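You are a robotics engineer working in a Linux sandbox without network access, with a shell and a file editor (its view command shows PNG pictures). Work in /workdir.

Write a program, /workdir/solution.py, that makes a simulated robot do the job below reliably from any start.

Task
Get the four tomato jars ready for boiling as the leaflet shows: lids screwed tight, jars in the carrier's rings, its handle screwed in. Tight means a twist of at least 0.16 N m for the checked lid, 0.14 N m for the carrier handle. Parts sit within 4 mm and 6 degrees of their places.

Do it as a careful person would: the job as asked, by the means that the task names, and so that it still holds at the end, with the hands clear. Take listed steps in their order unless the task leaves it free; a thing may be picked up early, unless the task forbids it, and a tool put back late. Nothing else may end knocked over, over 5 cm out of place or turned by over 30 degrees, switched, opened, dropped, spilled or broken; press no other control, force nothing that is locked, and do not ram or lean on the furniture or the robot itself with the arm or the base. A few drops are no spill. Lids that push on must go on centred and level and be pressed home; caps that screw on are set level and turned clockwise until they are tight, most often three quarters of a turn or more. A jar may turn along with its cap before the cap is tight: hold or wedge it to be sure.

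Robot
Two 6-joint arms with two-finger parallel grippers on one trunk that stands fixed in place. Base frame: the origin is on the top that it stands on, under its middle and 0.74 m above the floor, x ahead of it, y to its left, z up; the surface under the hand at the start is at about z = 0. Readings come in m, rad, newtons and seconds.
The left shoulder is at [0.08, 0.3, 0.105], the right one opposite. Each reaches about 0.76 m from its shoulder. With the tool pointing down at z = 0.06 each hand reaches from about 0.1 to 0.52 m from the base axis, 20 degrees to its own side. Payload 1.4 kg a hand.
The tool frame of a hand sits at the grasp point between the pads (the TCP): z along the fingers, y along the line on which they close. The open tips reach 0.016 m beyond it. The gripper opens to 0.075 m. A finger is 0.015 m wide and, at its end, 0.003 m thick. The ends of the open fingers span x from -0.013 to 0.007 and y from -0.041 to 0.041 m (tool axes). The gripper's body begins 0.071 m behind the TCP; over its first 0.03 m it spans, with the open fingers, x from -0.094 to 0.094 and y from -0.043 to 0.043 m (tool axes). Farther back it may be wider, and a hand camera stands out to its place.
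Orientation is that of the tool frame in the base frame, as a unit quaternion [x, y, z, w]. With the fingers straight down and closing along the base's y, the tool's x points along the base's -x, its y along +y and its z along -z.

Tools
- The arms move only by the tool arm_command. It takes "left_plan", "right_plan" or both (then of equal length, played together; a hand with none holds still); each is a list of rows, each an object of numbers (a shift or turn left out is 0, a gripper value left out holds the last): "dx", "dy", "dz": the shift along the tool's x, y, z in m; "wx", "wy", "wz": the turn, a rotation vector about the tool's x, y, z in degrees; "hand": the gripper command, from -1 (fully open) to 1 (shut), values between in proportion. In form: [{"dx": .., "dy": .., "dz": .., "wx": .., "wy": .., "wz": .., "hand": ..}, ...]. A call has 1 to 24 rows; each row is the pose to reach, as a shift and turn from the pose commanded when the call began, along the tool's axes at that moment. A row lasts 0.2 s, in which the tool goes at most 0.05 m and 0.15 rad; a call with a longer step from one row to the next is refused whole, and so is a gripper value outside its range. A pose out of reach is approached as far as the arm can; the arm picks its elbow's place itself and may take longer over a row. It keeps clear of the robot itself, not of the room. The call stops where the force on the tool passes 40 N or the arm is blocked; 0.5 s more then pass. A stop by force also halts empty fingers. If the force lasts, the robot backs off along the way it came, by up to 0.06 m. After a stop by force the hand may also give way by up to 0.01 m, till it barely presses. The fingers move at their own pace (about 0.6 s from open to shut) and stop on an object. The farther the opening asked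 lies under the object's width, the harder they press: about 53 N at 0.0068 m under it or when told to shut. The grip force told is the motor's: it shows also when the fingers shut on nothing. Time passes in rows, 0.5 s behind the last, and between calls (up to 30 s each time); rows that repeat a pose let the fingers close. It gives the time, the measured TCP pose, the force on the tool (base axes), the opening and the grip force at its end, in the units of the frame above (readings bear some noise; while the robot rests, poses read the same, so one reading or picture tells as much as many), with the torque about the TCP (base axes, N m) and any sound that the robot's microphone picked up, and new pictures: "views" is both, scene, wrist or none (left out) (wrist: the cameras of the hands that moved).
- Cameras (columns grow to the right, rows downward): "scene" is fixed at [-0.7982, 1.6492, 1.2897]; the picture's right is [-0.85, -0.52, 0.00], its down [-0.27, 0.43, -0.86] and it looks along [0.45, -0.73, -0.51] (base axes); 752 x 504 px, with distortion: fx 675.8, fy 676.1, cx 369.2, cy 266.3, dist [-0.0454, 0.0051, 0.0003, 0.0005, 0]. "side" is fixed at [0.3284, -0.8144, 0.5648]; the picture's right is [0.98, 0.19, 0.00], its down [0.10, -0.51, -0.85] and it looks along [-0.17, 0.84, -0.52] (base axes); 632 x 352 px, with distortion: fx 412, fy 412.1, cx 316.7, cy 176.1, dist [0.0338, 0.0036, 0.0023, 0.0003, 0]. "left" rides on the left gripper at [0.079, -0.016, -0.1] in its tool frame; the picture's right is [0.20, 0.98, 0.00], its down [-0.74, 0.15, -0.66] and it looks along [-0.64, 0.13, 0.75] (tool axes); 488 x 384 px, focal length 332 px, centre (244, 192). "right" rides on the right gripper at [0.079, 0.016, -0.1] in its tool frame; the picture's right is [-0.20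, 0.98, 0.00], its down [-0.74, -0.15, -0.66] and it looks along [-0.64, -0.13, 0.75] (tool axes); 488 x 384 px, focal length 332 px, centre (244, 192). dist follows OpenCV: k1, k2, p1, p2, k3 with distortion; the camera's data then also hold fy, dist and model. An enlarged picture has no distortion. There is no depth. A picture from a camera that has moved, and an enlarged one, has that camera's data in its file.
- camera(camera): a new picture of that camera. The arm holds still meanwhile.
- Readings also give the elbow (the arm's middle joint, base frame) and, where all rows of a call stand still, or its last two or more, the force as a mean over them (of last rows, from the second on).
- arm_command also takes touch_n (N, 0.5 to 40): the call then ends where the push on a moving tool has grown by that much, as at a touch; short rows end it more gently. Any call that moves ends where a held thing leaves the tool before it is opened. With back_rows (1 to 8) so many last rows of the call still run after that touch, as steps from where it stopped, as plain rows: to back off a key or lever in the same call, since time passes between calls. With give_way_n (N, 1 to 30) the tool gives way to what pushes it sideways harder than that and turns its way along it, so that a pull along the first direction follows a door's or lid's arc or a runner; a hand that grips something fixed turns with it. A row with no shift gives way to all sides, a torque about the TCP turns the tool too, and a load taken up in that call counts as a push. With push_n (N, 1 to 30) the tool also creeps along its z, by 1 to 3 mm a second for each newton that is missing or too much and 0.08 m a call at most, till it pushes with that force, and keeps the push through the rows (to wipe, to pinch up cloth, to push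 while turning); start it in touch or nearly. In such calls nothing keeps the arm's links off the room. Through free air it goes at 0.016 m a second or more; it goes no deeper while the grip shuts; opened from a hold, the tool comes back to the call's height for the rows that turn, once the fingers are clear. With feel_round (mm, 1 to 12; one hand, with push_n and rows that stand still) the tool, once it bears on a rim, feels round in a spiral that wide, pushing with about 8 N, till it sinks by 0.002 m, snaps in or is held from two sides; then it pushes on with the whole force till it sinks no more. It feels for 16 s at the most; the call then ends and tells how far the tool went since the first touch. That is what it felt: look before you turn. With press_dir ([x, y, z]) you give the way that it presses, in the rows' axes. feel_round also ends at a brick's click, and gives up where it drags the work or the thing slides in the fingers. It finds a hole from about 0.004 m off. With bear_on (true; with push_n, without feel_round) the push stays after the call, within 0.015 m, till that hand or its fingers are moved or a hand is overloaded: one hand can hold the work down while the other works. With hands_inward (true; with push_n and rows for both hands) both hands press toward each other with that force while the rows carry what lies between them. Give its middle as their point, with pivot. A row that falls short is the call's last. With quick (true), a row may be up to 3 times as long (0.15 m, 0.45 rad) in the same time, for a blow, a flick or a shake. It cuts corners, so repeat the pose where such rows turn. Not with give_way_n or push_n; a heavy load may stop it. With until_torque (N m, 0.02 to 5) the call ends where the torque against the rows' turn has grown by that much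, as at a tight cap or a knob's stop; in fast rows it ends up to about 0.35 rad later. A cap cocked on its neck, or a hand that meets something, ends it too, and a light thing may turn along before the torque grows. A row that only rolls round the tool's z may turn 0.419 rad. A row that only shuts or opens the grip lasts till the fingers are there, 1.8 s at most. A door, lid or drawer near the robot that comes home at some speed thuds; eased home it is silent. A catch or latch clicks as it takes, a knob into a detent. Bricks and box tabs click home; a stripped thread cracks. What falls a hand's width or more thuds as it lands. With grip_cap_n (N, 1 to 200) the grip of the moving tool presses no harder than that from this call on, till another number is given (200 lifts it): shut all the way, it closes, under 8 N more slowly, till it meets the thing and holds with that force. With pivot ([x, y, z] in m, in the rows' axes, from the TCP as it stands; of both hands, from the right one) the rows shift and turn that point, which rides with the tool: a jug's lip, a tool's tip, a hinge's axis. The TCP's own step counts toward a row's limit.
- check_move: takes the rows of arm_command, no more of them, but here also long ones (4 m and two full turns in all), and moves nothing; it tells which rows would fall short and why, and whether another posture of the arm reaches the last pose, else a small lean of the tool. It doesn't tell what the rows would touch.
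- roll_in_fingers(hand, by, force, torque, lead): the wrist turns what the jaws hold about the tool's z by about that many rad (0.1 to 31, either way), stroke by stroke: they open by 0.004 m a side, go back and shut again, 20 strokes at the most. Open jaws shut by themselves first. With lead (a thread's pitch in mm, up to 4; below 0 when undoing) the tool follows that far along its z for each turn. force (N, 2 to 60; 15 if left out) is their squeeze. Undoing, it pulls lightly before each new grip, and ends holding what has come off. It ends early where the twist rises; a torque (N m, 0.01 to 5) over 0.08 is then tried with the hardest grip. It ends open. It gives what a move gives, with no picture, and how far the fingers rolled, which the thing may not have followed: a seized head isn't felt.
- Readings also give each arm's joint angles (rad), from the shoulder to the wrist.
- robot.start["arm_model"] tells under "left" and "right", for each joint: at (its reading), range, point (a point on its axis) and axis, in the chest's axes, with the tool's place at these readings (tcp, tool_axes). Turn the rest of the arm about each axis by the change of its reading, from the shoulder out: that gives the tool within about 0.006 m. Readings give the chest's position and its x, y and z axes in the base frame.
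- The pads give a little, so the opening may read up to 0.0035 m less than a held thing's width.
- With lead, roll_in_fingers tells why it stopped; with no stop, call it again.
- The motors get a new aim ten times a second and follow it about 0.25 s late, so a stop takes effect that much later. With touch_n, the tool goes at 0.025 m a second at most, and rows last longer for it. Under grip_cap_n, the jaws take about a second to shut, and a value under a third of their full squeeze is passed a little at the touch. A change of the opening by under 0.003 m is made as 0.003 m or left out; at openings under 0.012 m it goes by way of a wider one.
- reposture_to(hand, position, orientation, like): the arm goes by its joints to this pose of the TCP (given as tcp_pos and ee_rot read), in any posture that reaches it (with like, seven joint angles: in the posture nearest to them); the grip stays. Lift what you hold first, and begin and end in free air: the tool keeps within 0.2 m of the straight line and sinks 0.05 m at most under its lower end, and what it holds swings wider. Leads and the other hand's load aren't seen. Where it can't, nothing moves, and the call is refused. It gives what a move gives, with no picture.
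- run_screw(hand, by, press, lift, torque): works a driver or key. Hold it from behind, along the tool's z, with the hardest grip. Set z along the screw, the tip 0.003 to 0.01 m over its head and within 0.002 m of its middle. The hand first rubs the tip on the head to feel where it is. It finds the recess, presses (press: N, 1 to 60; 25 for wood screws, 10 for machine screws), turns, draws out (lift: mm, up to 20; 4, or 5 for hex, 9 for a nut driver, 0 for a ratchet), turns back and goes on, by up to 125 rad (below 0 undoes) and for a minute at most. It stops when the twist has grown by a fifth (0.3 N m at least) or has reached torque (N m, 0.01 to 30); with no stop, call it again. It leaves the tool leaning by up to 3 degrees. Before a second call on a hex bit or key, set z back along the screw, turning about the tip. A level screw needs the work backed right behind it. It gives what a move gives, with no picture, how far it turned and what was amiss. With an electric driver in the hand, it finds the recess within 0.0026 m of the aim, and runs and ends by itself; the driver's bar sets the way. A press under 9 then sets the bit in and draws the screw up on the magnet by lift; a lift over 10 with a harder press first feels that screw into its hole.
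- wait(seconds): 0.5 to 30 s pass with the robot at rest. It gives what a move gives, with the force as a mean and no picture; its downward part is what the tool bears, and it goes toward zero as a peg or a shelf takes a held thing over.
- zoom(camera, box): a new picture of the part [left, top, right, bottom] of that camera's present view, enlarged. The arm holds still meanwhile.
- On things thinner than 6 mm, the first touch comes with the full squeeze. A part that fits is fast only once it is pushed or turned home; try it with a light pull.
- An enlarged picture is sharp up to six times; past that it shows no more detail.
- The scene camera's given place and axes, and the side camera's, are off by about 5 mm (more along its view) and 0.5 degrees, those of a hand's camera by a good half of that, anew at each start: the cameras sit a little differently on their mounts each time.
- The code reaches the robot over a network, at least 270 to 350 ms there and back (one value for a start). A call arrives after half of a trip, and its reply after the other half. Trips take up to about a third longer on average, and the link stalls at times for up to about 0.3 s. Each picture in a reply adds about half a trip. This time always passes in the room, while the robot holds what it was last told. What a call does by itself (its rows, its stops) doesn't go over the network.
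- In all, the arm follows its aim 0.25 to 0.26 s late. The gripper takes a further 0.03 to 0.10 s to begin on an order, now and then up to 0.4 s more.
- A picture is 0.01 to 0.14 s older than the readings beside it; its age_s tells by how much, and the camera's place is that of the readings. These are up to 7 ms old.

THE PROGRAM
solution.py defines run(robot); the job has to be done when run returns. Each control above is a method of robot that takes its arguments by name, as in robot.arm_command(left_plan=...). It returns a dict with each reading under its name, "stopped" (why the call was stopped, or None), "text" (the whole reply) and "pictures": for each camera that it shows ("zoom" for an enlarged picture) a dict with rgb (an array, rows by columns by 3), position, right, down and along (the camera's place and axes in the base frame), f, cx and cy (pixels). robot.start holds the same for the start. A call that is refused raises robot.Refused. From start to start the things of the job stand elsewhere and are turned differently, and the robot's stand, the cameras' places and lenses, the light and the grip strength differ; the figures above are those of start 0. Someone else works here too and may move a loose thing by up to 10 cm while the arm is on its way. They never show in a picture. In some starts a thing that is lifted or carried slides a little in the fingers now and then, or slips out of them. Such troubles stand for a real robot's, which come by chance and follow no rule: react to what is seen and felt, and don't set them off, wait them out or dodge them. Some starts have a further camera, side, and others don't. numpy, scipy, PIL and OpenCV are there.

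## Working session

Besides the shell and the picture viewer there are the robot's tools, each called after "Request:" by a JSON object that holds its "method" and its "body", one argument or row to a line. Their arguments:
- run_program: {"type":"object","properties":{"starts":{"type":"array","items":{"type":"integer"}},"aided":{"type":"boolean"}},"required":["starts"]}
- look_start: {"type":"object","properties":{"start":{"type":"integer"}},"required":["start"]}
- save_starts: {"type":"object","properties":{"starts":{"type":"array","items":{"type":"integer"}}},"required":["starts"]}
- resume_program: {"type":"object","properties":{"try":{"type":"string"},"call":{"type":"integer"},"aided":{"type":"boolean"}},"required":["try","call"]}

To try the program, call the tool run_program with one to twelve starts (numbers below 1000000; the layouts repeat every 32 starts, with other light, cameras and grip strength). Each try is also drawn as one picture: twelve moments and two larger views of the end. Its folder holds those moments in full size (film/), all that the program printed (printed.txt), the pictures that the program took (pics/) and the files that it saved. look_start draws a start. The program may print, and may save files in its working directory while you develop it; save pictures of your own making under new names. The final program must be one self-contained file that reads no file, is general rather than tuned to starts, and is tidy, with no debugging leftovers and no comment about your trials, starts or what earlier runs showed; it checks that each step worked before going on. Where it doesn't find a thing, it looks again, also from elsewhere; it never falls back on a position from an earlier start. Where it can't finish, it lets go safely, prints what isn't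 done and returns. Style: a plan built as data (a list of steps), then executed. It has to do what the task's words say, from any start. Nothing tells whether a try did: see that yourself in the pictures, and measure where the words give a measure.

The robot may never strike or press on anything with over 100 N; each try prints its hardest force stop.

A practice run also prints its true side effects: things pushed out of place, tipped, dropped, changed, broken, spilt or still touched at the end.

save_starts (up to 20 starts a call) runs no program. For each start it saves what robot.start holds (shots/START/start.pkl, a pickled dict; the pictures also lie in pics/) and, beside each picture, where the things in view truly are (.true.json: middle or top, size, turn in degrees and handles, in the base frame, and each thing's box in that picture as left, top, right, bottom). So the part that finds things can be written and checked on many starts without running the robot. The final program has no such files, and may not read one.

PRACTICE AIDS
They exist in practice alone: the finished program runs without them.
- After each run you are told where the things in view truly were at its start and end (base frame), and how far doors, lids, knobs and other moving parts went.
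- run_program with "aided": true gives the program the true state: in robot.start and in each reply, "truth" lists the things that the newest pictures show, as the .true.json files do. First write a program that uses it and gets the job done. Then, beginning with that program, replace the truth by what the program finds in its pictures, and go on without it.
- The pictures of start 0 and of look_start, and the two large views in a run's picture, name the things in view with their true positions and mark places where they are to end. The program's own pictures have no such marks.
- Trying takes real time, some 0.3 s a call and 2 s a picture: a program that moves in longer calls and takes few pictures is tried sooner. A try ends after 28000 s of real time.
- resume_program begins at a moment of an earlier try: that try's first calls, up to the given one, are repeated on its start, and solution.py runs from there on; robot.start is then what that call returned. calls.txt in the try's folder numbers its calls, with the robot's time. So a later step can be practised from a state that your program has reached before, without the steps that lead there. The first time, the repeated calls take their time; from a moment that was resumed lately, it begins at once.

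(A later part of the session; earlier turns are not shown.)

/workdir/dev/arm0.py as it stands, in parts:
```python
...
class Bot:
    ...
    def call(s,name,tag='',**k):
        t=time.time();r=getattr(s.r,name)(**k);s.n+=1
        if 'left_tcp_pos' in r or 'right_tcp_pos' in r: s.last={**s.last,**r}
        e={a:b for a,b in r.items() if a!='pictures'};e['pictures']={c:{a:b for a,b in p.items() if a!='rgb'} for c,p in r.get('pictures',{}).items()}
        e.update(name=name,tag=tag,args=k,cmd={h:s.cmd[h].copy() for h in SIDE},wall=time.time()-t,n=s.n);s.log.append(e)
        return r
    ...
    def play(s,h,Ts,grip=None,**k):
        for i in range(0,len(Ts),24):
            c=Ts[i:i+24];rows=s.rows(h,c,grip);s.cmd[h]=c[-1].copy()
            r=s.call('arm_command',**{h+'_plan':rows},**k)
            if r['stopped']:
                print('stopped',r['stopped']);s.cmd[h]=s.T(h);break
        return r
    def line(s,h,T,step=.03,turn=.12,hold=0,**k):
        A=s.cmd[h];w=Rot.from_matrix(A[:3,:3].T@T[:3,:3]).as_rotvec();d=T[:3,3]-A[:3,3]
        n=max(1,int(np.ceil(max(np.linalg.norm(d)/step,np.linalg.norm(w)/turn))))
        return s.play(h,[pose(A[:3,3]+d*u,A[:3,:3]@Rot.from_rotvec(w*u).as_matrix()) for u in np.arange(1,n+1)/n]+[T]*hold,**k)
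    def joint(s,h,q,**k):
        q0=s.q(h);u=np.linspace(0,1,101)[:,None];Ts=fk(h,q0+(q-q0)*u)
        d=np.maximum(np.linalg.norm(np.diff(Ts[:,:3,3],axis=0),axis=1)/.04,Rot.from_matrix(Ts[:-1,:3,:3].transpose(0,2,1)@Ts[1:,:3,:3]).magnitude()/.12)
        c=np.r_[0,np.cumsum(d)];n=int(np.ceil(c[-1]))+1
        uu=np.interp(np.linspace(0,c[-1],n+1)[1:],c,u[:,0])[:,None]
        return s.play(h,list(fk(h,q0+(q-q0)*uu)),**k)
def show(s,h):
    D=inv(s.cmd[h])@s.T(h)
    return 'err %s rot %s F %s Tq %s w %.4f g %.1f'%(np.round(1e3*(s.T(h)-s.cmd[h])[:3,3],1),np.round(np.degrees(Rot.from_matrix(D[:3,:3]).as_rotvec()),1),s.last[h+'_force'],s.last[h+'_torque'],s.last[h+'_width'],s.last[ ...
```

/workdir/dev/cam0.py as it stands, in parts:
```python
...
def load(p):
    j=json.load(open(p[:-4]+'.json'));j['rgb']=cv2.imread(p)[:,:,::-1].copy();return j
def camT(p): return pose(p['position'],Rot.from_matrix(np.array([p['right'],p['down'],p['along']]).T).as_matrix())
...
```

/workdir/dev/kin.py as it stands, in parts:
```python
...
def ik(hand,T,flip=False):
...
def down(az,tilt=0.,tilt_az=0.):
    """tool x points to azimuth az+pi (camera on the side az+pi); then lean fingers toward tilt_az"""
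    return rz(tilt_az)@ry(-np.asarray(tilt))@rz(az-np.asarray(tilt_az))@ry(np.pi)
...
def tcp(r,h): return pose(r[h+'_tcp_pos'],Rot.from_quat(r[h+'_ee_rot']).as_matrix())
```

View /workdir/v/a.png

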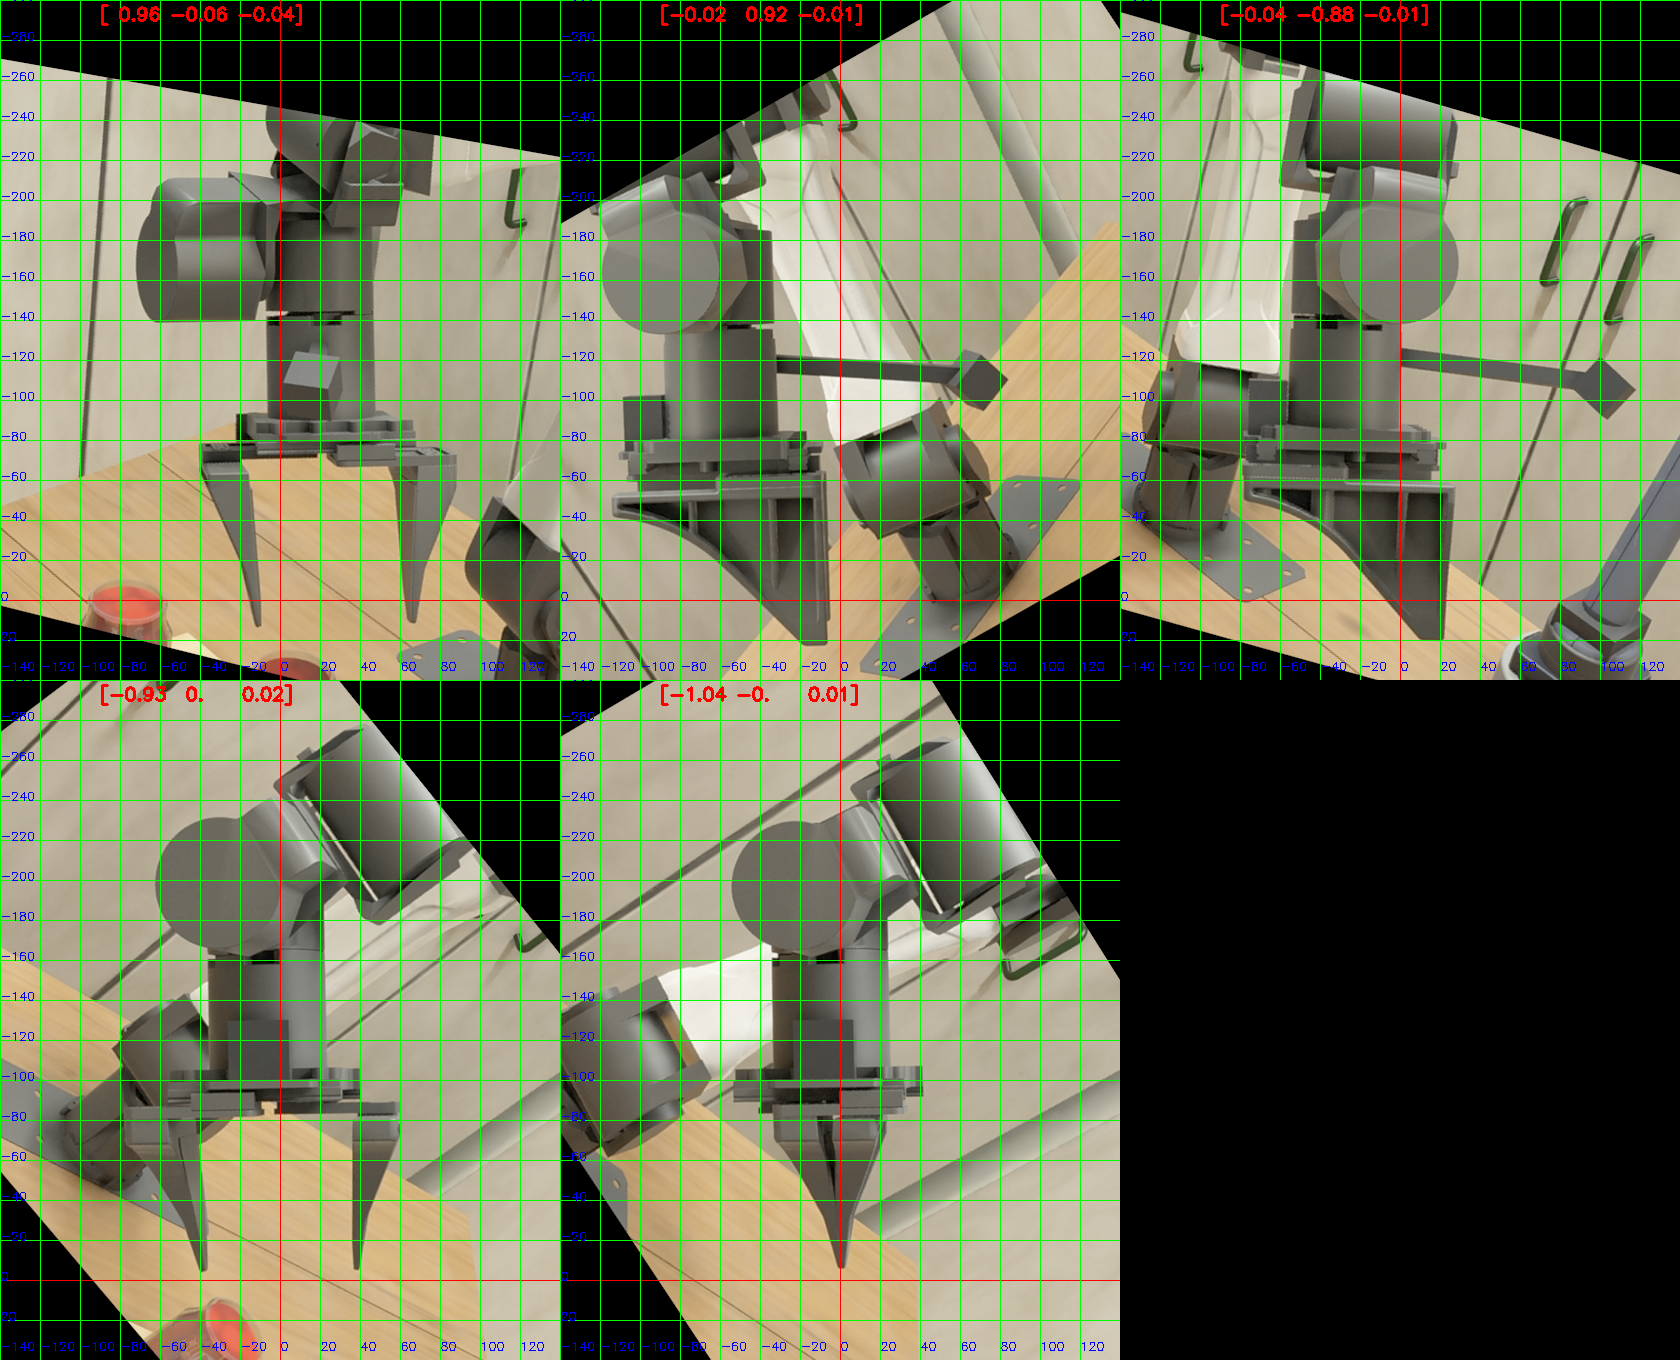

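View /workdir/v/b.png

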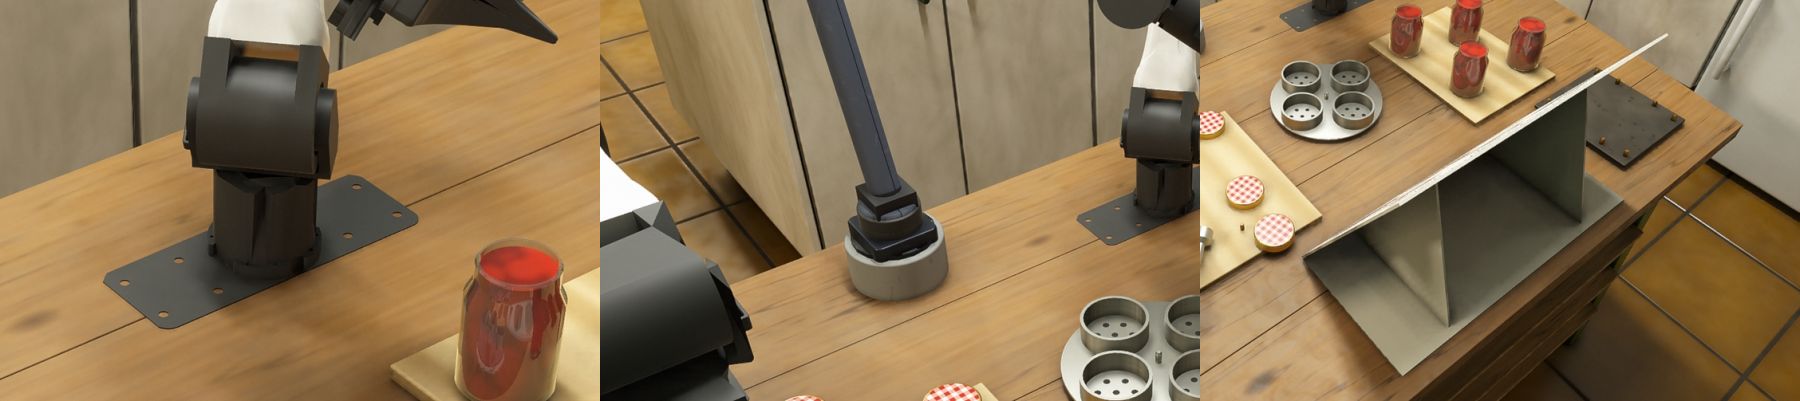

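```bash
cd /workdir; mkdir -p src; cat > src/a_geom.py <<'E'
import itertools

import cv2
import numpy as np
from scipy import ndimage
from scipy.optimize import least_squares
from scipy.spatial import cKDTree
from scipy.spatial.transform import Rotation

# ---------------------------------------------------------------------------
# The parts (m)
# ---------------------------------------------------------------------------

JAR_R, JAR_H = 0.028, 0.082
LID_R, LID_H = 0.027, 0.012
HANDLE_L, KNOB_R, KNOB_L, SOCKET_R, SOCKET_L, ROD_R = 0.138, 0.016, 0.028, 0.013, 0.018, 0.005
PLATE_R, PLATE_H, RING_R, RING_TOP = 0.092, 0.005, 0.033, 0.031
BOARD_H = 0.010
RINGS = 0.0403 * np.array([[1, 1, 0], [-1, 1, 0], [-1, -1, 0], [1, -1, 0]])
HOLES = np.array([ring + [r * np.cos(a), r * np.sin(a), PLATE_H] for ring in RINGS
                  for r, a in [(0, 0)] + [(0.017, k * np.pi / 3) for k in range(6)]])

# ---------------------------------------------------------------------------
# Poses: 4 x 4 matrices, singly or in stacks
# ---------------------------------------------------------------------------

X, Y, Z = np.eye(3)
inv = np.linalg.inv
rad = np.radians


def norm(v):
    return np.linalg.norm(v, axis=-1)


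def unit(v):
    return v / np.maximum(norm(v), 1e-12)[..., None]


def angle(a, b):
    return np.arccos(np.clip((unit(a) * unit(b)).sum(-1), -1, 1))


def rot(axis, a):
    """Rotation matrices about the coordinate axis 0, 1 or 2."""
    a = np.asarray(a, float)
    i, j = (axis + 1) % 3, (axis + 2) % 3
    R = np.zeros(a.shape + (3, 3))
    R[..., axis, axis] = 1
    R[..., i, i] = R[..., j, j] = np.cos(a)
    R[..., j, i] = np.sin(a)
    R[..., i, j] = -R[..., j, i]
    return R


def pose(p=(0, 0, 0), R=np.eye(3)):
    p, R = np.asarray(p, float), np.asarray(R, float)
    T = np.zeros(np.broadcast_shapes(p.shape[:-1], R.shape[:-2]) + (4, 4))
    T[..., :3, :3], T[..., :3, 3], T[..., 3, 3] = R, p, 1
    return T


def turn(axis, a):
    return pose(R=rot(axis, a))


def twist(x):
    """The pose with shift x[:3] and rotation vector x[3:]."""
    return pose(x[..., :3], Rotation.from_rotvec(x[..., 3:]).as_matrix())


def untwist(T):
    return np.concatenate([T[..., :3, 3], Rotation.from_matrix(T[..., :3, :3]).as_rotvec()], -1)


def apply(T, points):
    return points @ np.swapaxes(T[..., :3, :3], -1, -2) + (T[..., None, :3, 3] if T.ndim > 2 else T[:3, 3])


def frame(p, axis):
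    """A pose at p with its z along the axis and its y level."""
    z = unit(np.asarray(axis, float))
    y = unit(np.cross(Z, z)) if abs(z[2]) < 0.999999 else Y
    return pose(p, np.column_stack([np.cross(y, z), y, z]))


def between(A, B, step, step_turn=0.1):
    """Poses on the straight way from A (left out) to B."""
    d = untwist(inv(A) @ B)
    n = int(max(1, np.ceil(norm(d[:3]) / step - 1e-6), np.ceil(norm(d[3:]) / step_turn - 1e-6)))
    return A @ twist(np.arange(1, n + 1)[:, None] / n * d)


def grid(*axes):
    """All combinations of the given values, one array for each axis."""
    return [a.ravel() for a in np.meshgrid(*axes, indexing="ij")]


# ---------------------------------------------------------------------------
# Arm kinematics
# ---------------------------------------------------------------------------

SIDE = {"left": 1.0, "right": -1.0}
OTHER = {"left": "right", "right": "left"}
Q_MIN = np.array([-2.583, -1.536, 0.035, -1.536, 0.035, -2.059])
Q_MAX = np.array([3.019, 2.059, 3.054, 1.536, 3.107, 2.059])
UPPER_ARM, FOREARM, WRIST = 0.264, np.array([-0.06, 0, 0.245]), 0.074
WRIST_TO_TCP = np.array([0.044, 0, 0.1662])
OPENING, TIP = 0.075, 0.016


def foot(hand):
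    return np.array([0.06, SIDE[hand] * 0.3, 0.105])


def links(hand, q):
    """Places of shoulder, elbow, both wrist joints and TCP, and the six links' axes."""
    s, q = SIDE[hand], np.asarray(q, float)
    R = [rot(2, -s * q[..., 0])]
    for axis, a in [(1, q[..., 1]), (1, q[..., 2]), (1, q[..., 3]),
                    (0, s * (np.pi / 2 - q[..., 4])), (2, -s * q[..., 5])]:
        R.append(R[-1] @ rot(axis, a))
    P = [foot(hand) + R[0] @ (0.02 * X)]
    for k, arm in [(1, UPPER_ARM * Z), (2, FOREARM), (3, WRIST * Z), (5, WRIST_TO_TCP)]:
        P.append(P[-1] + R[k] @ arm)
    return P, R


def forward(hand, q):
    P, R = links(hand, q)
    return pose(P[-1], R[-1])


def inverse(hand, T):
    """Joint angles for tool poses, and how far each stays from a limit (below 0: out of reach)."""
    s, R = SIDE[hand], T[..., :3, :3]
    w = T[..., :3, 3] - R @ WRIST_TO_TCP - foot(hand)
    swing, out = np.arctan2(w[..., 1], w[..., 0]), norm(w[..., :2])
    R = rot(2, -swing) @ R
    pitch = np.arctan2(R[..., 0, 2], R[..., 2, 2])
    yaw = -np.arcsin(np.clip(R[..., 1, 2], -1, 1))
    R = rot(0, -yaw) @ rot(1, -pitch) @ R
    roll = np.arctan2(R[..., 1, 0], R[..., 0, 0])
    r, h = out - 0.02 - WRIST * np.sin(pitch), w[..., 2] - WRIST * np.cos(pitch)
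    a, b = UPPER_ARM, norm(FOREARM)
    bend = np.arccos(np.clip((r * r + h * h - a * a - b * b) / (2 * a * b), -1, 1))
    shoulder = np.arctan2(r, h) - np.arctan2(b * np.sin(bend), a + b * np.cos(bend))
    elbow = bend - np.arctan2(FOREARM[0], FOREARM[2])
    wrist = (pitch - shoulder - elbow + np.pi) % (2 * np.pi) - np.pi
    q = np.stack([-s * swing, shoulder, elbow, wrist, np.pi / 2 - s * yaw, -s * roll], -1)
    slack = np.minimum(q - Q_MIN, Q_MAX - q).min(-1)
    return q, np.minimum.reduce([slack, bend - 0.25, 4 * (out - 0.06), 1.3 - np.abs(yaw)])


def gravity_torque(hand, q, load=0.0):
    """Rough torques (N m) that the arm's weight and a load (kg) put on the joints."""
    P, R = links(hand, q)
    s = SIDE[hand]
    masses = [(1, 1.0, (P[0] + P[1]) / 2), (2, 0.9, (P[1] + P[2]) / 2), (3, 0.45, (P[2] + P[3]) / 2),
              (5, 0.7, P[3] + R[5] @ [0.005, 0, 0.07]), (5, load, P[4])]
    joints = [(1, P[0], R[1][..., 1]), (2, P[1], R[2][..., 1]), (3, P[2], R[3][..., 1]),
              (4, P[3], -s * R[4][..., 0]), (5, P[3], -s * R[5][..., 2])]
    torque = np.zeros(np.shape(q))
    for j, at, axis in joints:
        moment = sum(m * (c - at) for k, m, c in masses if k >= j)
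        torque[..., j] = 9.81 * (moment[..., 0] * axis[..., 1] - moment[..., 1] * axis[..., 0])
    return torque
E
cat > src/b_space.py <<'E'
from a_geom import *  # DEV
# ---------------------------------------------------------------------------
# Free space: the robot as spheres, the things round it as distance functions
# ---------------------------------------------------------------------------

FINGER = np.array([(x, z, r) for z, r, xs in [
    (0.014, 0.002, (0.005, -0.003, -0.011)),
    (0.002, 0.003, (0.004, -0.009, -0.022)),
    (-0.012, 0.0045, (0.003, -0.016, -0.035)),
    (-0.028, 0.0065, (0.001, -0.015, -0.032, -0.050)),
    (-0.045, 0.009, (-0.001, -0.022, -0.045, -0.066)),
    (-0.060, 0.012, (-0.003, -0.024, -0.045, -0.066, -0.085))] for x in xs])
PALM = np.array([(x, y, -0.081, 0.017) for x in (-0.08, -0.056, -0.032, -0.008) for y in (-0.032, 0, 0.032)]
                + [(-0.044, 0, z, 0.032) for z in (-0.11, -0.14, -0.17)]
                + [(-0.083, 0, -0.1, 0.019), (0.087, -0.017, -0.109, 0.019), (0.06, -0.013, -0.114, 0.008),
                   (0.035, -0.01, -0.117, 0.008), (0.01, -0.007, -0.12, 0.008)])
NOTHING = np.zeros((0, 4))


def hand_spheres(hand, width):
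    """Rows of x, y, z and radius in the tool frame; the fingers come first."""
    x, z, r = FINGER.T
    fingers = [np.column_stack([x, s * (width / 2 + r), z, r]) for s in (1, -1)]
    return np.vstack(fingers + [PALM * [1, SIDE[hand], 1, 1]])


def arm_spheres(hand, q):
    """Centres and radii for wrist, forearm and upper arm."""
    P, R = links(hand, q)
    parts = [(P[3] + R[3] @ [-0.055, 0, 0], 0.044), (P[2] + R[3] @ [0, 0.015, 0], 0.042),
             (P[2] + R[3] @ [0, -0.015, 0], 0.042), (P[1] + R[2] @ [-0.03, 0, 0.02], 0.05)]
    parts += [(P[1] + R[2] @ [-0.06, 0, z], 0.036) for z in (0.06, 0.11, 0.16, 0.2)]
    parts += [(P[0] + R[1] @ (z * Z), 0.04) for z in (0.06, 0.11, 0.16, 0.21)] + [(P[1], 0.05)]
    return np.stack([c for c, _ in parts], -2), np.array([r for _, r in parts])


def cylinder(T, radius, low, high):
    """Distance to a cylinder along the z of T, from low to high."""
    def distance(points):
        p = (points - T[:3, 3]) @ T[:3, :3]
        a = np.hypot(p[..., 0], p[..., 1]) - radius
        b = np.abs(p[..., 2] - (low + high) / 2) - (high - low) / 2
        return np.hypot(np.maximum(a, 0), np.maximum(b, 0)) + np.minimum(np.maximum(a, b), 0)
    return distance


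def box(T, low, high):
    low, high = np.array(low), np.array(high)

    def distance(points):
        d = np.abs((points - T[:3, 3]) @ T[:3, :3] - (low + high) / 2) - (high - low) / 2
        return norm(np.maximum(d, 0)) + np.minimum(d.max(-1), 0)
    return distance


def balls(centres, radii):
    trees = [(cKDTree(centres[np.ceil(radii / 0.017) == k]), radii[np.ceil(radii / 0.017) == k].max())
             for k in np.unique(np.ceil(radii / 0.017))]
    return lambda points: np.minimum.reduce(
        [np.minimum(tree.query(points, distance_upper_bound=0.13)[0] - r, 0.09) for tree, r in trees])


def level(height):
    return lambda points: points[..., 2] - height


def with_margin(shape, margin):
    return lambda points: shape(points) - margin


MAST = [cylinder(pose(), 0.052, 0, 0.09), cylinder(frame(0.06 * Z, [-0.28, 0, 1]), 0.04, 0, 1.0)]


class Space:
    """Where one arm may be, with a given opening and load, among given shapes."""

    def __init__(self, hand, shapes, width=OPENING, load=NOTHING):
        self.hand, self.shapes = hand, shapes
        self.tool = np.vstack([hand_spheres(hand, width), load])

    def tool_clearance(self, T):
        centres = apply(T, self.tool[:, :3])
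        return np.minimum.reduce([(shape(centres) - self.tool[:, 3]).min(-1) for shape in self.shapes])

    def clearance(self, q):
        """The least distance to the shapes and to the arm's own foot and upper arm."""
        q = np.atleast_2d(q)
        if len(q) > 1500:
            return np.concatenate([self.clearance(part) for part in np.array_split(q, len(q) // 1000 + 1)])
        P, R = links(self.hand, q)
        arm, arm_radii = arm_spheres(self.hand, q)
        centres = np.concatenate([apply(pose(P[4], R[5]), self.tool[:, :3]), arm], 1)
        radii = np.r_[self.tool[:, 3], arm_radii + 0.004]
        least = np.minimum.reduce([(shape(centres) - radii).min(-1) for shape in self.shapes])
        n = len(self.tool) + 3
        p = (centres[:, :n] - P[0][:, None]) @ R[0]
        base = cylinder(pose([-0.02, 0, -0.105]), 0.037, 0, 0.07)(p)
        shoulder = cylinder(turn(0, np.pi / 2), 0.036, -0.042, 0.042)(p)
        upper = cylinder(pose(), 0.034, 0, UPPER_ARM)((centres[:, :n] - P[0][:, None]) @ R[1])
        return np.minimum(least, (np.minimum.reduce([base, shoulder, upper]) - radii[:n]).min(-1) - 0.003)

    def rate(self, T, slack=0.03):
        """Joint angles and clearance for a stack of tool poses; -1 where out of reach."""
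        q, spare = inverse(self.hand, T)
        clear = np.full(len(T), -1.0)
        if (spare > slack).any():
            clear[spare > slack] = self.clearance(q[spare > slack])
        return q, clear

    def route(self, start, goal, margin=0.02, upright=None):
        """Corners of a way in joint space that keeps the margin, less only close to its ends.

        With upright (a direction in the tool frame) ways that tip it least are preferred."""
        ends = np.array([start, goal])
        tight = np.minimum(self.clearance(ends) - 0.003, margin)
        reach = np.array([0.4, 0.4, 0.35, 0.25, 0.2, 0.1])

        def free(a, b):
            n = int(np.abs(b - a) @ reach / 0.015) + 2
            q = a + (b - a) * np.linspace(0, 1, n)[:, None]
            need = np.minimum(margin, (tight + 0.1 * np.abs(q[:, None] - ends) @ reach).min(1))
            again, spare = inverse(self.hand, forward(self.hand, q))
            usable = (np.abs(again - q).max(1) < 1e-3) & (spare > min(spare[0], spare[-1], 0.02) - 0.01)
            return usable.all() and (self.clearance(q[::4]) >= need[::4]).all() and (self.clearance(q) >= need).all()

        def cost(way):
            way = np.array(way)
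            length = (np.abs(np.diff(way, axis=0)) @ reach).sum()
            if upright is None:
                return length
            return length + 0.3 * angle(forward(self.hand, way)[:, :3, :3] @ upright, Z).max()

        if free(start, goal):
            return [start, goal]
        rng = np.random.default_rng(0)

        def raised(q, by):
            return np.clip(q + by * np.array([0, -1, 0.2, 0.3, 0, 0]), Q_MIN + 0.05, Q_MAX - 0.04)
        for spread in (0.15, 0.3, 0.5, 0.8):
            ways = []
            for k in range(60):
                shares = [rng.uniform(0.2, 0.8)] if k % 2 else [rng.uniform(0, 0.2), rng.uniform(0.8, 1)]
                vias = [raised(start + (goal - start) * u + rng.normal(0, spread * 0.6, 6), rng.uniform(0, 1.5 * spread))
                        for u in shares]
                ways.append([start] + vias + [goal])
            for way in sorted(ways, key=cost):
                if self.clearance(np.array(way[1:-1])).min() > tight.min() and all(map(free, way, way[1:])):
                    return way
        return None
E
cat > dev/t7.py <<'E'
import sys,pickle,time;sys.path.insert(0,'../src')
from b_space import *
from cam0 import camT,load,proj,unproj
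import kin
np.set_printoptions(precision=2,suppress=True,linewidth=170)
st=pickle.load(open('../shots/0/start.pkl','rb'));XM=inv(kin.tcp(st,'left'))@camT(st['pictures']['left'])
# hidden area from hand spheres
def mask(w=.075):
    S=hand_spheres('left',w);S=S[:2*len(FINGER)+12];m=np.zeros((384,488),np.uint8);n=len(FINGER)
    for g in (S[:n],S[n:2*n],S[2*n:]):
        pts=np.concatenate([g[:,:3]+g[:,3:]*d for d in np.r_[np.eye(3),-np.eye(3)]]);c=apply(inv(XM),pts);c=c[c[:,2]>.01]
        cv2.fillConvexPoly(m,cv2.convexHull((c[:,:2]/c[:,2:]*332+[244,192]).astype(np.int32)),1)
    return m
m=mask();im=st['pictures']['left']['rgb'][:,:,::-1].copy();im[m>0,1]+=60;cv2.imwrite('../v/a.png',im)
free=cv2.distanceTransform(np.pad(1-m,1),cv2.DIST_L2,3)[1:-1,1:-1]
shapes=[level(.11),box(pose([.44,0,0],rot(1,.4)),[0,-1,-.1],[.5,1,.32])]+MAST+[box(pose(),[-1,-1,0],[1,-.02,1])]
sp=Space('left',shapes);rng=np.random.default_rng(0)
q=rng.uniform([-1.6,-1.1,.5,.5,.6,-2],[1.6,.5,2.2,1.48,2.5,2],(150000,6));C=forward('left',q)@XM
q=q[(C[:,2,3]>.3)&(C[:,2,2]<-.7)];qq,s=inverse('left',forward('left',q));q=q[(s>.04)&(np.abs(qq-q).max(1)<1e-3)];q=q[sp.clearance(q)>.04];print(len(q))
gx,gy=grid(np.arange(-.04,.56,.03),np.arange(-.04,.66,.03));G=np.c_[gx,gy,0*gx+.03];G=G[(norm(G[:,:2]-[.06,.3])>.07)&((gx>.07)|(gy>.36))]
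C=forward('left',q)@XM;c=apply(inv(C),G);uv=c[...,:2]/c[...,2:]*332+[244,192]
ok=(c[...,2]>0)&(uv[...,0]>=0)&(uv[...,0]<487)&(uv[...,1]>=0)&(uv[...,1]<383);uvi=np.where(ok[...,None],uv,0).astype(int)
ok&=free[uvi[...,1],uvi[...,0]]>.04*332/c[...,2]
d=C[:,None,:3,3]-G;ok&=(d[...,2]/norm(d)>.65)
P,R=links('left',q)
for cen,r in [(foot('left')[None]-[0,0,.06],.05),(P[0],.055),(P[0]+R[1]@(.08*Z),.05),(P[0]+R[1]@(.16*Z),.05)]:
    v=cen[:,None]-G;t=np.clip((v*d).sum(-1)/(d*d).sum(-1),0,1);ok&=norm(v-t[...,None]*d)>r+.01
for sign in (1,-1,0):
  cnt=np.zeros(len(G));ch=[]
  for k in range(6):
    w=np.where(cnt==0,1,np.where(cnt==1,.35,.03));i=np.argmax((ok@w)*(q[:,5]*sign>=0));cnt+=ok[i];ch.append(i)
    print(q[i],C[i,:3,3],C[i,:3,2],(cnt>0).mean().round(2),(cnt>1).mean().round(2))
  print('missed',G[cnt==0][:,:2].tolist().__len__(),G[cnt==0][:12,:2].round(2).tolist())
E
cd dev; time python3 t7.py
```

```text
0Traceback (most recent call last):
  File "/workdir/dev/t7.py", line 31, in <module>
    w=np.where(cnt==0,1,np.where(cnt==1,.35,.03));i=np.argmax((ok@w)*(q[:,5]*sign>=0));cnt+=ok[i];ch.append(i)
                                                    ~~~~~~~~~^^^^^^^^^^^^^^^^^^^^^^^^^
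    return _wrapfunc(a, 'argmax', axis=axis, out=out, **kwds)
    return bound(*args, **kwds)
ValueError: attempt to get argmax of an empty sequence

real	0m1.209s
user	0m0.903s
sys	0m0.269s
```

View /workdir/v/a.png

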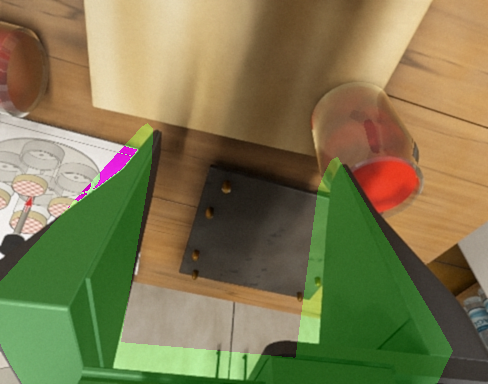

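```bash
cd /workdir/dev; sed -i 's/shapes=\[level(.11),/shapes=[level(.05),lambda p:np.maximum(p[...,2]-.11,.2-np.hypot(p[...,0]-.06,np.abs(p[...,1])-.3)),/' t7.py; time python3 t7.py
```

```text
3901
[-0.21 -0.54  1.52  1.34  1.12  1.76] [0.22 0.2  0.49] [ 0.46  0.32 -0.83] 0.32 0.0
[ 0.39 -0.41  1.46  1.47  1.18  1.8 ] [0.18 0.11 0.47] [ 0.4   0.12 -0.91] 0.52 0.12
[-1.48 -0.54  1.56  1.45  0.83  1.82] [0.2  0.41 0.5 ] [ 0.11  0.36 -0.93] 0.67 0.24
[-1.42 -0.73  1.79  1.47  1.25  1.99] [0.2  0.42 0.43] [-0.24  0.23 -0.94] 0.77 0.32
[ 0.   -0.51  1.77  1.43  0.95  1.92] [0.24 0.17 0.44] [ 0.1   0.02 -0.99] 0.83 0.46
[-0.83 -0.84  2.05  1.37  1.37  1.98] [0.25 0.33 0.36] [-0.19  0.35 -0.92] 0.86 0.56
missed 61 [[-0.04, 0.38], [-0.04, 0.41], [-0.04, 0.59], [-0.04, 0.62], [-0.04, 0.65], [-0.01, 0.38], [-0.01, 0.41], [-0.01, 0.59], [-0.01, 0.62], [-0.01, 0.65], [0.02, 0.38], [0.02, 0.41]]
[-0.13 -0.64  1.66  1.29  2.13 -1.98] [0.15 0.45 0.48] [ 0.64 -0.06 -0.76] 0.28 0.0
[ 0.77 -0.62  1.64  1.4   2.   -1.98] [0.24 0.31 0.46] [ 0.19 -0.57 -0.8 ] 0.51 0.02
[-0.34 -0.54  1.76  1.46  2.14 -1.99] [0.16 0.48 0.43] [ 0.34 -0.02 -0.94] 0.64 0.12
[ 1.02 -0.76  1.93  1.47  1.93 -1.92] [0.23 0.28 0.38] [-0.1  -0.49 -0.87] 0.73 0.21
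[ 0.24 -0.51  1.67  1.45  2.11 -1.73] [0.22 0.4  0.43] [ 0.46 -0.3  -0.84] 0.75 0.41
[-1.32 -0.49  1.85  1.43  2.02 -1.73] [-0.04  0.48  0.37] [ 0.35  0.28 -0.89] 0.82 0.44
missed 79 [[-0.04, 0.38], [-0.04, 0.41], [-0.01, 0.38], [-0.01, 0.41], [-0.01, 0.47], [-0.01, 0.5], [-0.01, 0.53], [0.02, 0.38], [0.02, 0.41], [0.02, 0.44], [0.02, 0.47], [0.02, 0.5]]
[-0.21 -0.54  1.52  1.34  1.12  1.76] [0.22 0.2  0.49] [ 0.46  0.32 -0.83] 0.32 0.0
[ 0.39 -0.41  1.46  1.47  1.18  1.8 ] [0.18 0.11 0.47] [ 0.4   0.12 -0.91] 0.52 0.12
[-1.48 -0.54  1.56  1.45  0.83  1.82] [0.2  0.41 0.5 ] [ 0.11  0.36 -0.93] 0.67 0.24
[-1.42 -0.73  1.79  1.47  1.25  1.99] [0.2  0.42 0.43] [-0.24  0.23 -0.94] 0.77 0.32
[ 0.   -0.51  1.77  1.43  0.95  1.92] [0.24 0.17 0.44] [ 0.1   0.02 -0.99] 0.83 0.46
[-0.83 -0.84  2.05  1.37  1.37  1.98] [0.25 0.33 0.36] [-0.19  0.35 -0.92] 0.86 0.56
missed 61 [[-0.04, 0.38], [-0.04, 0.41], [-0.04, 0.59], [-0.04, 0.62], [-0.04, 0.65], [-0.01, 0.38], [-0.01, 0.41], [-0.01, 0.59], [-0.01, 0.62], [-0.01, 0.65], [0.02, 0.38], [0.02, 0.41]]
real	0m1.283s
user	0m1.228s
sys	0m0.311s
```

```bash
cd /workdir; cat > dev/rec.py <<'E'
"""Development only: a robot wrapper that logs every call."""
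import pickle,time,sys,builtins
class Rec:
    def __init__(s,robot):
        s._r=robot;s.start=robot.start;s.Refused=robot.Refused;s.log=[];s.tag='';s.truth=robot.start.get('truth');s.t=0
        s._add('start',{},robot.start,0)
    def _add(s,name,k,r,wall):
        e={a:b for a,b in r.items() if a!='pictures'}
        e['pictures']={c:{a:b for a,b in p.items() if a!='rgb'} for c,p in r.get('pictures',{}).items()}
        e.update(name=name,args=k,wall=wall,tag=s.tag,n=len(s.log));s.log.append(e)
        if r.get('truth'): s.truth=r['truth']
        s.t=r.get('time_s',s.t)
    def __getattr__(s,name):
        def f(**k):
            t=time.time()
            try: r=getattr(s._r,name)(**k)
            except s.Refused as e:
                s._add(name,k,{'refused':str(e)},0);raise
            s._add(name,k,r,time.time()-t);return r
        return f
    def save(s): pickle.dump(s.log,open('log.pkl','wb'))
_f=None
def note(*a):
    global _f
    if _f is None: _f=open('notes.txt','w',buffering=1)
    print(*a,file=_f)
E
cat > solution.py <<'E'
import sys
sys.path[:0]=['/workdir/dev','/workdir/src']
from arm0 import *
from rec import *
def run(robot):
    b=Bot(robot);h='right'
    b.line(h,pose(b.cmd[h][:3,3]+[-.05,0,.02],b.cmd[h][:3,:3]))
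    b.joint(h,ik(h,pose([.3,-.5,.1],down(-.5)))[0])
    def rep(tag):
        qc=ik(h,b.cmd[h])[0];note(tag,'dq',np.round((b.q(h)-qc)*1e3).astype(int),show(b,h))
    rep('arrive')
    b.call('wait',seconds=1);rep('wait');b.call('wait',seconds=3);rep('wait')
    for ax in range(3):
        for d in [1,1,1,1,1,-1,-1,-1,-1,-1,-1]:
            b.line(h,pose(b.cmd[h][:3,3]+np.eye(3)[ax]*d*.001,b.cmd[h][:3,:3]));rep(f'{ax} {d}')
    T=b.cmd[h].copy()
    r=b.call('reposture_to',hand=h,position=[.3,-.5,.08],orientation=list(Rot.from_matrix(down(-.3)).as_quat()));note(r['text']);b.cmd[h]=pose([.3,-.5,.08],down(-.3));rep('repost')
    r=b.call('check_move',right_plan=[dict(dz=.05),dict(dz=-.3),dict(dx=.26,dy=-.15),dict(wz=170)]);note(r['text'])
    b.line(h,pose([.3,-.5,.035],down(-.3)));rep('low')
    for tn in (3,8):
        r=b.line(h,pose([.3,-.5,-.005],down(-.3)),step=.005,touch_n=tn);note(r['text']);rep('touch')
        b.call('wait',seconds=1);rep('wait')
        b.line(h,pose(b.cmd[h][:3,3]+[0,0,.02],b.cmd[h][:3,:3]));rep('up')
    b.line(h,pose(b.cmd[h][:3,3]-[0,0,.018],b.cmd[h][:3,:3]));rep('near')
    r=b.play(h,[b.cmd[h]]*10,push_n=10);note(r['text']);rep('push')
    b.call('wait',seconds=1);rep('wait')
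    b.line(h,pose(b.cmd[h][:3,3]+[0,0,.05],b.cmd[h][:3,:3]));rep('up')
    for g in (0,.5,-.5,-1):
        b.play(h,[b.cmd[h]],grip=g);rep(f'grip {g} t {b.last["time_s"]}')
    b.save()
E
```

```text
(no output)
```

Request:
{"method": "run_program", "body": {
  "starts": [25],
  "aided": true
}}

```text
start 25: the program ran to its end; ended at 70 s after 54 calls; force stops 0; side effects: none; picture: runs/006_start25/film.png
truly, at the start (base frame, m): jar carrier middle [0.28, 0.124, 0.016], turned 55.0 degrees; tomato jar middle [0.297, 0.423, 0.051], turned 164.0 degrees; tomato jar middle [0.258, 0.316, 0.051], turned -40.0 degrees; tomato jar middle [0.407, 0.455, 0.051], turned 128.0 degrees; tomato jar middle [0.395, 0.327, 0.051], turned -90.0 degrees; checked lid middle [0.225, -0.064, 0.016], turned -180.0 degrees; checked lid middle [0.15, -0.176, 0.006], turned -164.0 degrees; checked lid middle [0.453, -0.094, 0.016], turned -164.0 degrees; checked lid middle [0.373, -0.089, 0.016], turned 108.0 degrees; carrier handle middle [0.453, -0.214, 0.019], turned -42.0 degrees; jar board middle [0.335, 0.377, 0.005], turned -90.0 degrees; lid board middle [0.335, -0.123, 0.011], turned -90.0 degrees; preserves leaflet middle [0.595, 0.127, 0.133], turned -90.0 degrees; trivet base middle [0.575, 0.467, 0.011], turned -90.0 degrees; pressure plate middle [0.325, -0.251, -0.244], turned -90.0 degrees; press pan middle [0.2, 0.127, -0.194], turned -90.0 degrees
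truly, at the end (base frame, m): jar carrier middle [0.28, 0.124, 0.016], turned 55.0 degrees; tomato jar middle [0.297, 0.423, 0.051], turned 164.0 degrees; tomato jar middle [0.258, 0.316, 0.051], turned -40.0 degrees; tomato jar middle [0.407, 0.455, 0.051], turned 128.0 degrees; tomato jar middle [0.395, 0.327, 0.051], turned -90.0 degrees; checked lid middle [0.225, -0.064, 0.016], turned -180.0 degrees; checked lid middle [0.15, -0.176, 0.006], turned -164.0 degrees; checked lid middle [0.453, -0.094, 0.016], turned -164.0 degrees; checked lid middle [0.373, -0.089, 0.016], turned 108.0 degrees; carrier handle middle [0.453, -0.214, 0.019], turned -42.0 degrees; jar board middle [0.335, 0.377, 0.005], turned -90.0 degrees; preserves leaflet middle [0.595, 0.127, 0.133], turned -90.0 degrees; trivet base middle [0.575, 0.467, 0.011], turned -90.0 degrees; pressure plate middle [0.325, -0.251, -0.244], turned -90.0 degrees; lid board middle [0.335, -0.123, 0.011], turned -90.0 degrees; press pan middle [0.2, 0.127, -0.194], turned -90.0 degrees
```

```bash
cd /workdir; grep -v '^left_\|^chest\|elbow\|joint angles\|ee_rot\|_width\|_grip_f\|_torque' runs/006_start25/notes.txt | sed 's/  */ /g; s/Tq .*\] w/w/'
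```

```text
arrive dq [ 4 0 2 3 2 12] err [-0.2 1.9 -0.1] rot [0.1 0.3 0.4] F [-1.6, 1.5, -1.8] w 0.0750 g 0.0
wait dq [4 0 2 1 2 9] err [-0.1 1.8 -0.1] rot [0.1 0.2 0.3] F [-0.2, 0.4, 0.1] w 0.0750 g 0.2
wait dq [4 0 2 1 2 9] err [-0.1 1.8 -0.1] rot [0.1 0.2 0.3] F [0.5, -0.6, 1.3] w 0.0750 g 0.1
0 1 dq [ 2 -1 3 0 2 7] err [-0.5 1.3 -0. ] rot [0.1 0.1 0.3] F [-3.8, 3.1, -1.4] w 0.0750 g 0.1
0 1 dq [ 2 -4 2 1 2 5] err [-0.5 0.6 0.1] rot [ 0.1 -0. 0.2] F [-3.2, 1.1, -0.8] w 0.0750 g 0.0
0 1 dq [ 3 -5 4 0 2 4] err [-0.7 0.9 0.4] rot [ 0.1 -0. 0.1] F [-3.8, 2.4, -0.7] w 0.0750 g 0.0
0 1 dq [ 3 -3 3 -1 2 2] err [-0.1 0.8 -0.1] rot [ 0.1 -0. -0. ] F [-1.9, 1.4, -0.5] w 0.0750 g 0.1
0 1 dq [ 2 -4 4 -2 2 0] err [0.2 0.6 0.3] rot [ 0.2 -0.2 -0.2] F [-3.4, 2.4, -1.7] w 0.0750 g 0.1
0 -1 dq [ 4 -1 -2 -1 2 2] err [1.2 0.3 0.5] rot [ 0.2 -0.2 -0.2] F [-3.5, 1.2, -1.4] w 0.0750 g 0.0
0 -1 dq [ 3 0 -3 0 2 4] err [1. 0.2 0.1] rot [ 0.1 -0.1 0.1] F [0.7, -0.8, 0.7] w 0.0750 g 0.1
0 -1 dq [ 2 3 -5 1 2 5] err [ 1.5 -0.2 -0.2] rot [ 0.1 -0. 0.2] F [2.3, -1.4, 0.7] w 0.0750 g 0.1
0 -1 dq [2 4 0 0 2 7] err [ 0.5 0.7 -0.5] rot [0.1 0.2 0.2] F [3.9, -1.8, 0.8] w 0.0750 g 0.2
0 -1 dq [ 3 3 -2 1 2 7] err [ 0.3 0.4 -0.3] rot [0.1 0.2 0.2] F [5.1, -2.6, 0.7] w 0.0750 g 0.1
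0 -1 dq [ 3 5 -2 2 2 7] err [ 0.3 0.5 -1.1] rot [0.1 0.3 0.2] F [5.0, -3.2, 2.0] w 0.0750 g 0.2
1 1 dq [ 2 3 -2 3 2 2] err [-0.1 0.3 -0.3] rot [0.1 0.2 0.1] F [2.8, -2.8, 1.3] w 0.0750 g 0.1
1 1 dq [ 1 6 -3 3 2 0] err [ 0. 0.3 -0.9] rot [ 0.1 0.3 -0. ] F [3.9, -2.9, 1.0] w 0.0750 g 0.0
1 1 dq [ 1 5 -4 4 2 -2] err [ 0.1 -0.1 -0.3] rot [ 0.1 0.3 -0.2] F [3.1, -2.0, 1.0] w 0.0750 g 0.0
1 1 dq [ 1 5 -2 5 2 -4] err [-0.5 -0.2 -0.8] rot [ 0.1 0.3 -0.3] F [3.1, -2.5, 1.2] w 0.0750 g 0.0
1 1 dq [ 1 4 -2 3 2 -5] err [-0.5 -0. -0.6] rot [ 0.1 0.3 -0.4] F [2.5, -3.5, 1.1] w 0.0750 g 0.1
1 -1 dq [ 3 1 2 3 2 -2] err [-0.5 0.6 -0.5] rot [ 0.1 0.3 -0.4] F [-0.9, 0.0, -1.7] w 0.0750 g 0.1
1 -1 dq [ 1 -1 5 2 2 -2] err [-1. 0.8 -0.6] rot [ 0.1 0.3 -0.2] F [0.1, 0.1, -1.0] w 0.0750 g 0.1
1 -1 dq [ 1 -1 1 1 2 0] err [0. 0.4 0.7] rot [ 0.1 -0. -0. ] F [-3.0, 2.4, -1.0] w 0.0750 g 0.0
1 -1 dq [ 2 -2 2 0 2 2] err [ 0. 0.7 -0.1] rot [0.1 0.1 0.1] F [-2.6, 3.1, -1.1] w 0.0750 g 0.0
1 -1 dq [ 3 -1 1 -1 2 5] err [-0.2 0.5 0.1] rot [ 0.1 -0. 0.2] F [-4.0, 3.3, -1.7] w 0.0750 g 0.1
1 -1 dq [ 3 -2 2 -1 2 6] err [0.4 0.6 0.3] rot [ 0.2 -0.1 0.2] F [-2.1, 3.5, -2.1] w 0.0750 g 0.0
2 1 dq [ 1 -2 1 -2 2 6] err [ 0.2 -0. -0.1] rot [ 0.2 -0.1 0.2] F [-2.8, 3.4, -1.2] w 0.0750 g 0.2
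2 1 dq [ 1 -1 2 -4 2 6] err [ 0.7 -0.3 -0. ] rot [ 0.2 -0.2 0.2] F [-2.7, 2.5, -1.2] w 0.0750 g 0.0
2 1 dq [ 3 1 -1 -4 2 6] err [ 1.1 -0.3 -0.4] rot [ 0.2 -0.2 0.2] F [-3.6, 1.9, -0.4] w 0.0750 g 0.0
2 1 dq [ 3 -1 0 -5 2 6] err [ 0.9 -0.1 -0.6] rot [ 0.2 -0.2 0.2] F [-2.5, 2.4, -2.0] w 0.0750 g 0.1
2 1 dq [ 1 1 1 -5 2 4] err [ 1.2 -0.6 -0.4] rot [ 0.2 -0.2 0.2] F [-4.6, 4.0, -2.1] w 0.0750 g 0.2
2 -1 dq [ 3 -1 -3 -1 2 4] err [ 1.2 -0.5 0.5] rot [ 0.2 -0.3 0.1] F [0.8, -0.8, 2.0] w 0.0750 g 0.1
2 -1 dq [ 1 -1 -5 3 2 4] err [ 1. -0.4 1.2] rot [ 0.2 -0.2 0.2] F [0.6, 0.2, 0.9] w 0.0750 g 0.0
2 -1 dq [ 1 -1 -2 3 2 4] err [-0.2 0.7 0.8] rot [0.1 0.1 0.1] F [0.8, -0.9, 1.7] w 0.0750 g 0.2
2 -1 dq [ 3 0 -6 7 2 4] err [0. 0.6 1.6] rot [0.1 0.1 0.1] F [-0.7, 0.8, 1.4] w 0.0750 g 0.0
2 -1 dq [ 3 -2 -2 6 2 4] err [-0.4 1. 0.8] rot [0.1 0.2 0.1] F [2.1, -1.0, 1.4] w 0.0750 g 0.0
2 -1 dq [ 3 0 -4 5 2 4] err [0. 0.8 1.3] rot [0.1 0.1 0.1] F [0.5, -0.2, 1.5] w 0.0750 g 0.1
time_s: 45.5
right_tcp_pos: [0.2994, -0.4994, 0.0802]
right_force: [1.9, -1.6, 1.4]
repost dq [ 1 1 -2 5 3 5] err [-0.6 0.6 0.2] rot [0.1 0.3 0.2] F [1.9, -1.6, 1.4] w 0.0750 g 0.0
right hand would fall short: row 2, 3, 4 (row 2: joint 4 at its end (1 is at the shoulder); short by 0.215 m and 0.0 rad; no clear posture reaches the last pose from here)
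low dq [-1 -1 -8 10 2 3] err [-0.1 -0.2 2.3] rot [0.1 0.1 0.2] F [-1.7, 0.3, 1.8] w 0.0750 g 0.0
time_s: 49.5
right_tcp_pos: [0.2997, -0.4998, -0.0033]
right_force: [-0.6, -0.2, 2.4]
right joints allow a turn about the tool's z of: [2.443, -1.745]
touch dq [ 1 -2 -5 9 2 3] err [-0.3 0.2 1.7] rot [0.1 0.2 0.1] F [-0.6, -0.2, 2.4] w 0.0750 g 0.1
wait dq [ 1 -2 -3 9 2 3] err [-0.4 0.3 1.6] rot [0.1 0.2 0.1] F [0.5, -0.6, 1.4] w 0.0750 g 0.0
up dq [ 1 5 -2 -1 2 3] err [ 0.2 -0.2 -1.3] rot [0.1 0.2 0.1] F [0.8, 0.6, -2.0] w 0.0750 g 0.0
time_s: 54.2
right_tcp_pos: [0.3, -0.5002, -0.0035]
right_force: [0.7, -1.4, 1.9]
right joints allow a turn about the tool's z of: [2.443, -1.745]
touch dq [ 1 0 -7 9 2 3] err [ 0. -0.2 1.5] rot [0.1 0.2 0.1] F [0.7, -1.4, 1.9] w 0.0750 g 0.0
wait dq [ 1 0 -7 9 2 3] err [-0.1 -0.1 1.4] rot [0.1 0.2 0.1] F [0.0, 0.1, 1.9] w 0.0750 g 0.0
up dq [ 1 3 0 -1 2 3] err [-0.2 0.3 -1.1] rot [0.1 0.2 0.1] F [-0.1, -0.4, -3.0] w 0.0750 g 0.1
near dq [ 1 -2 -5 8 2 3] err [-0.2 0.3 1.7] rot [0.1 0.2 0.1] F [-0.9, 0.2, 1.7] w 0.0750 g 0.0
time_s: 61.1
right_tcp_pos: [0.2996, -0.5003, -0.0385]
right_force: [0.3, -0.7, 1.9]
right_mean force: [-0.32, -0.02, 2.38]
right joints allow a turn about the tool's z of: [2.443, -1.745]
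push dq [ -1 68 58 -125 2 1] err [ -0.4 -0.3 -35.5] rot [0.1 0.2 0.1] F [0.3, -0.7, 1.9] w 0.0750 g 0.1
wait dq [ -1 68 58 -125 2 3] err [ -0.4 -0.2 -35.5] rot [0.1 0.2 0.1] F [-0.1, -0.9, 2.4] w 0.0750 g 0.1
up dq [ 1 53 89 -139 2 3] err [ 0.3 0.1 -38.8] rot [0.1 0.3 0.1] F [0.1, 0.0, -2.5] w 0.0750 g 0.0
grip 0 t 65.4 dq [ 1 52 89 -137 2 3] err [ 0.2 0. -38.3] rot [0.1 0.2 0.1] F [-0.8, 0.6, -2.2] w 0.0381 g 0.1
grip 0.5 t 66.7 dq [ 1 52 85 -134 2 3] err [ 0.4 -0.2 -37.6] rot [0.1 0.3 0.2] F [0.1, 0.4, -3.2] w 0.0189 g 0.1
grip -0.5 t 68.1 dq [ 1 52 85 -134 2 3] err [ 0.4 -0.3 -37.7] rot [0.1 0.3 0.2] F [-0.5, 1.3, -1.5] w 0.0561 g 0.0
grip -1 t 69.4 dq [ 1 52 85 -134 2 5] err [ 0.7 -0.1 -37.7] rot [0.1 0.3 0.1] F [-0.9, 0.3, -1.5] w 0.0750 g 0.0
```

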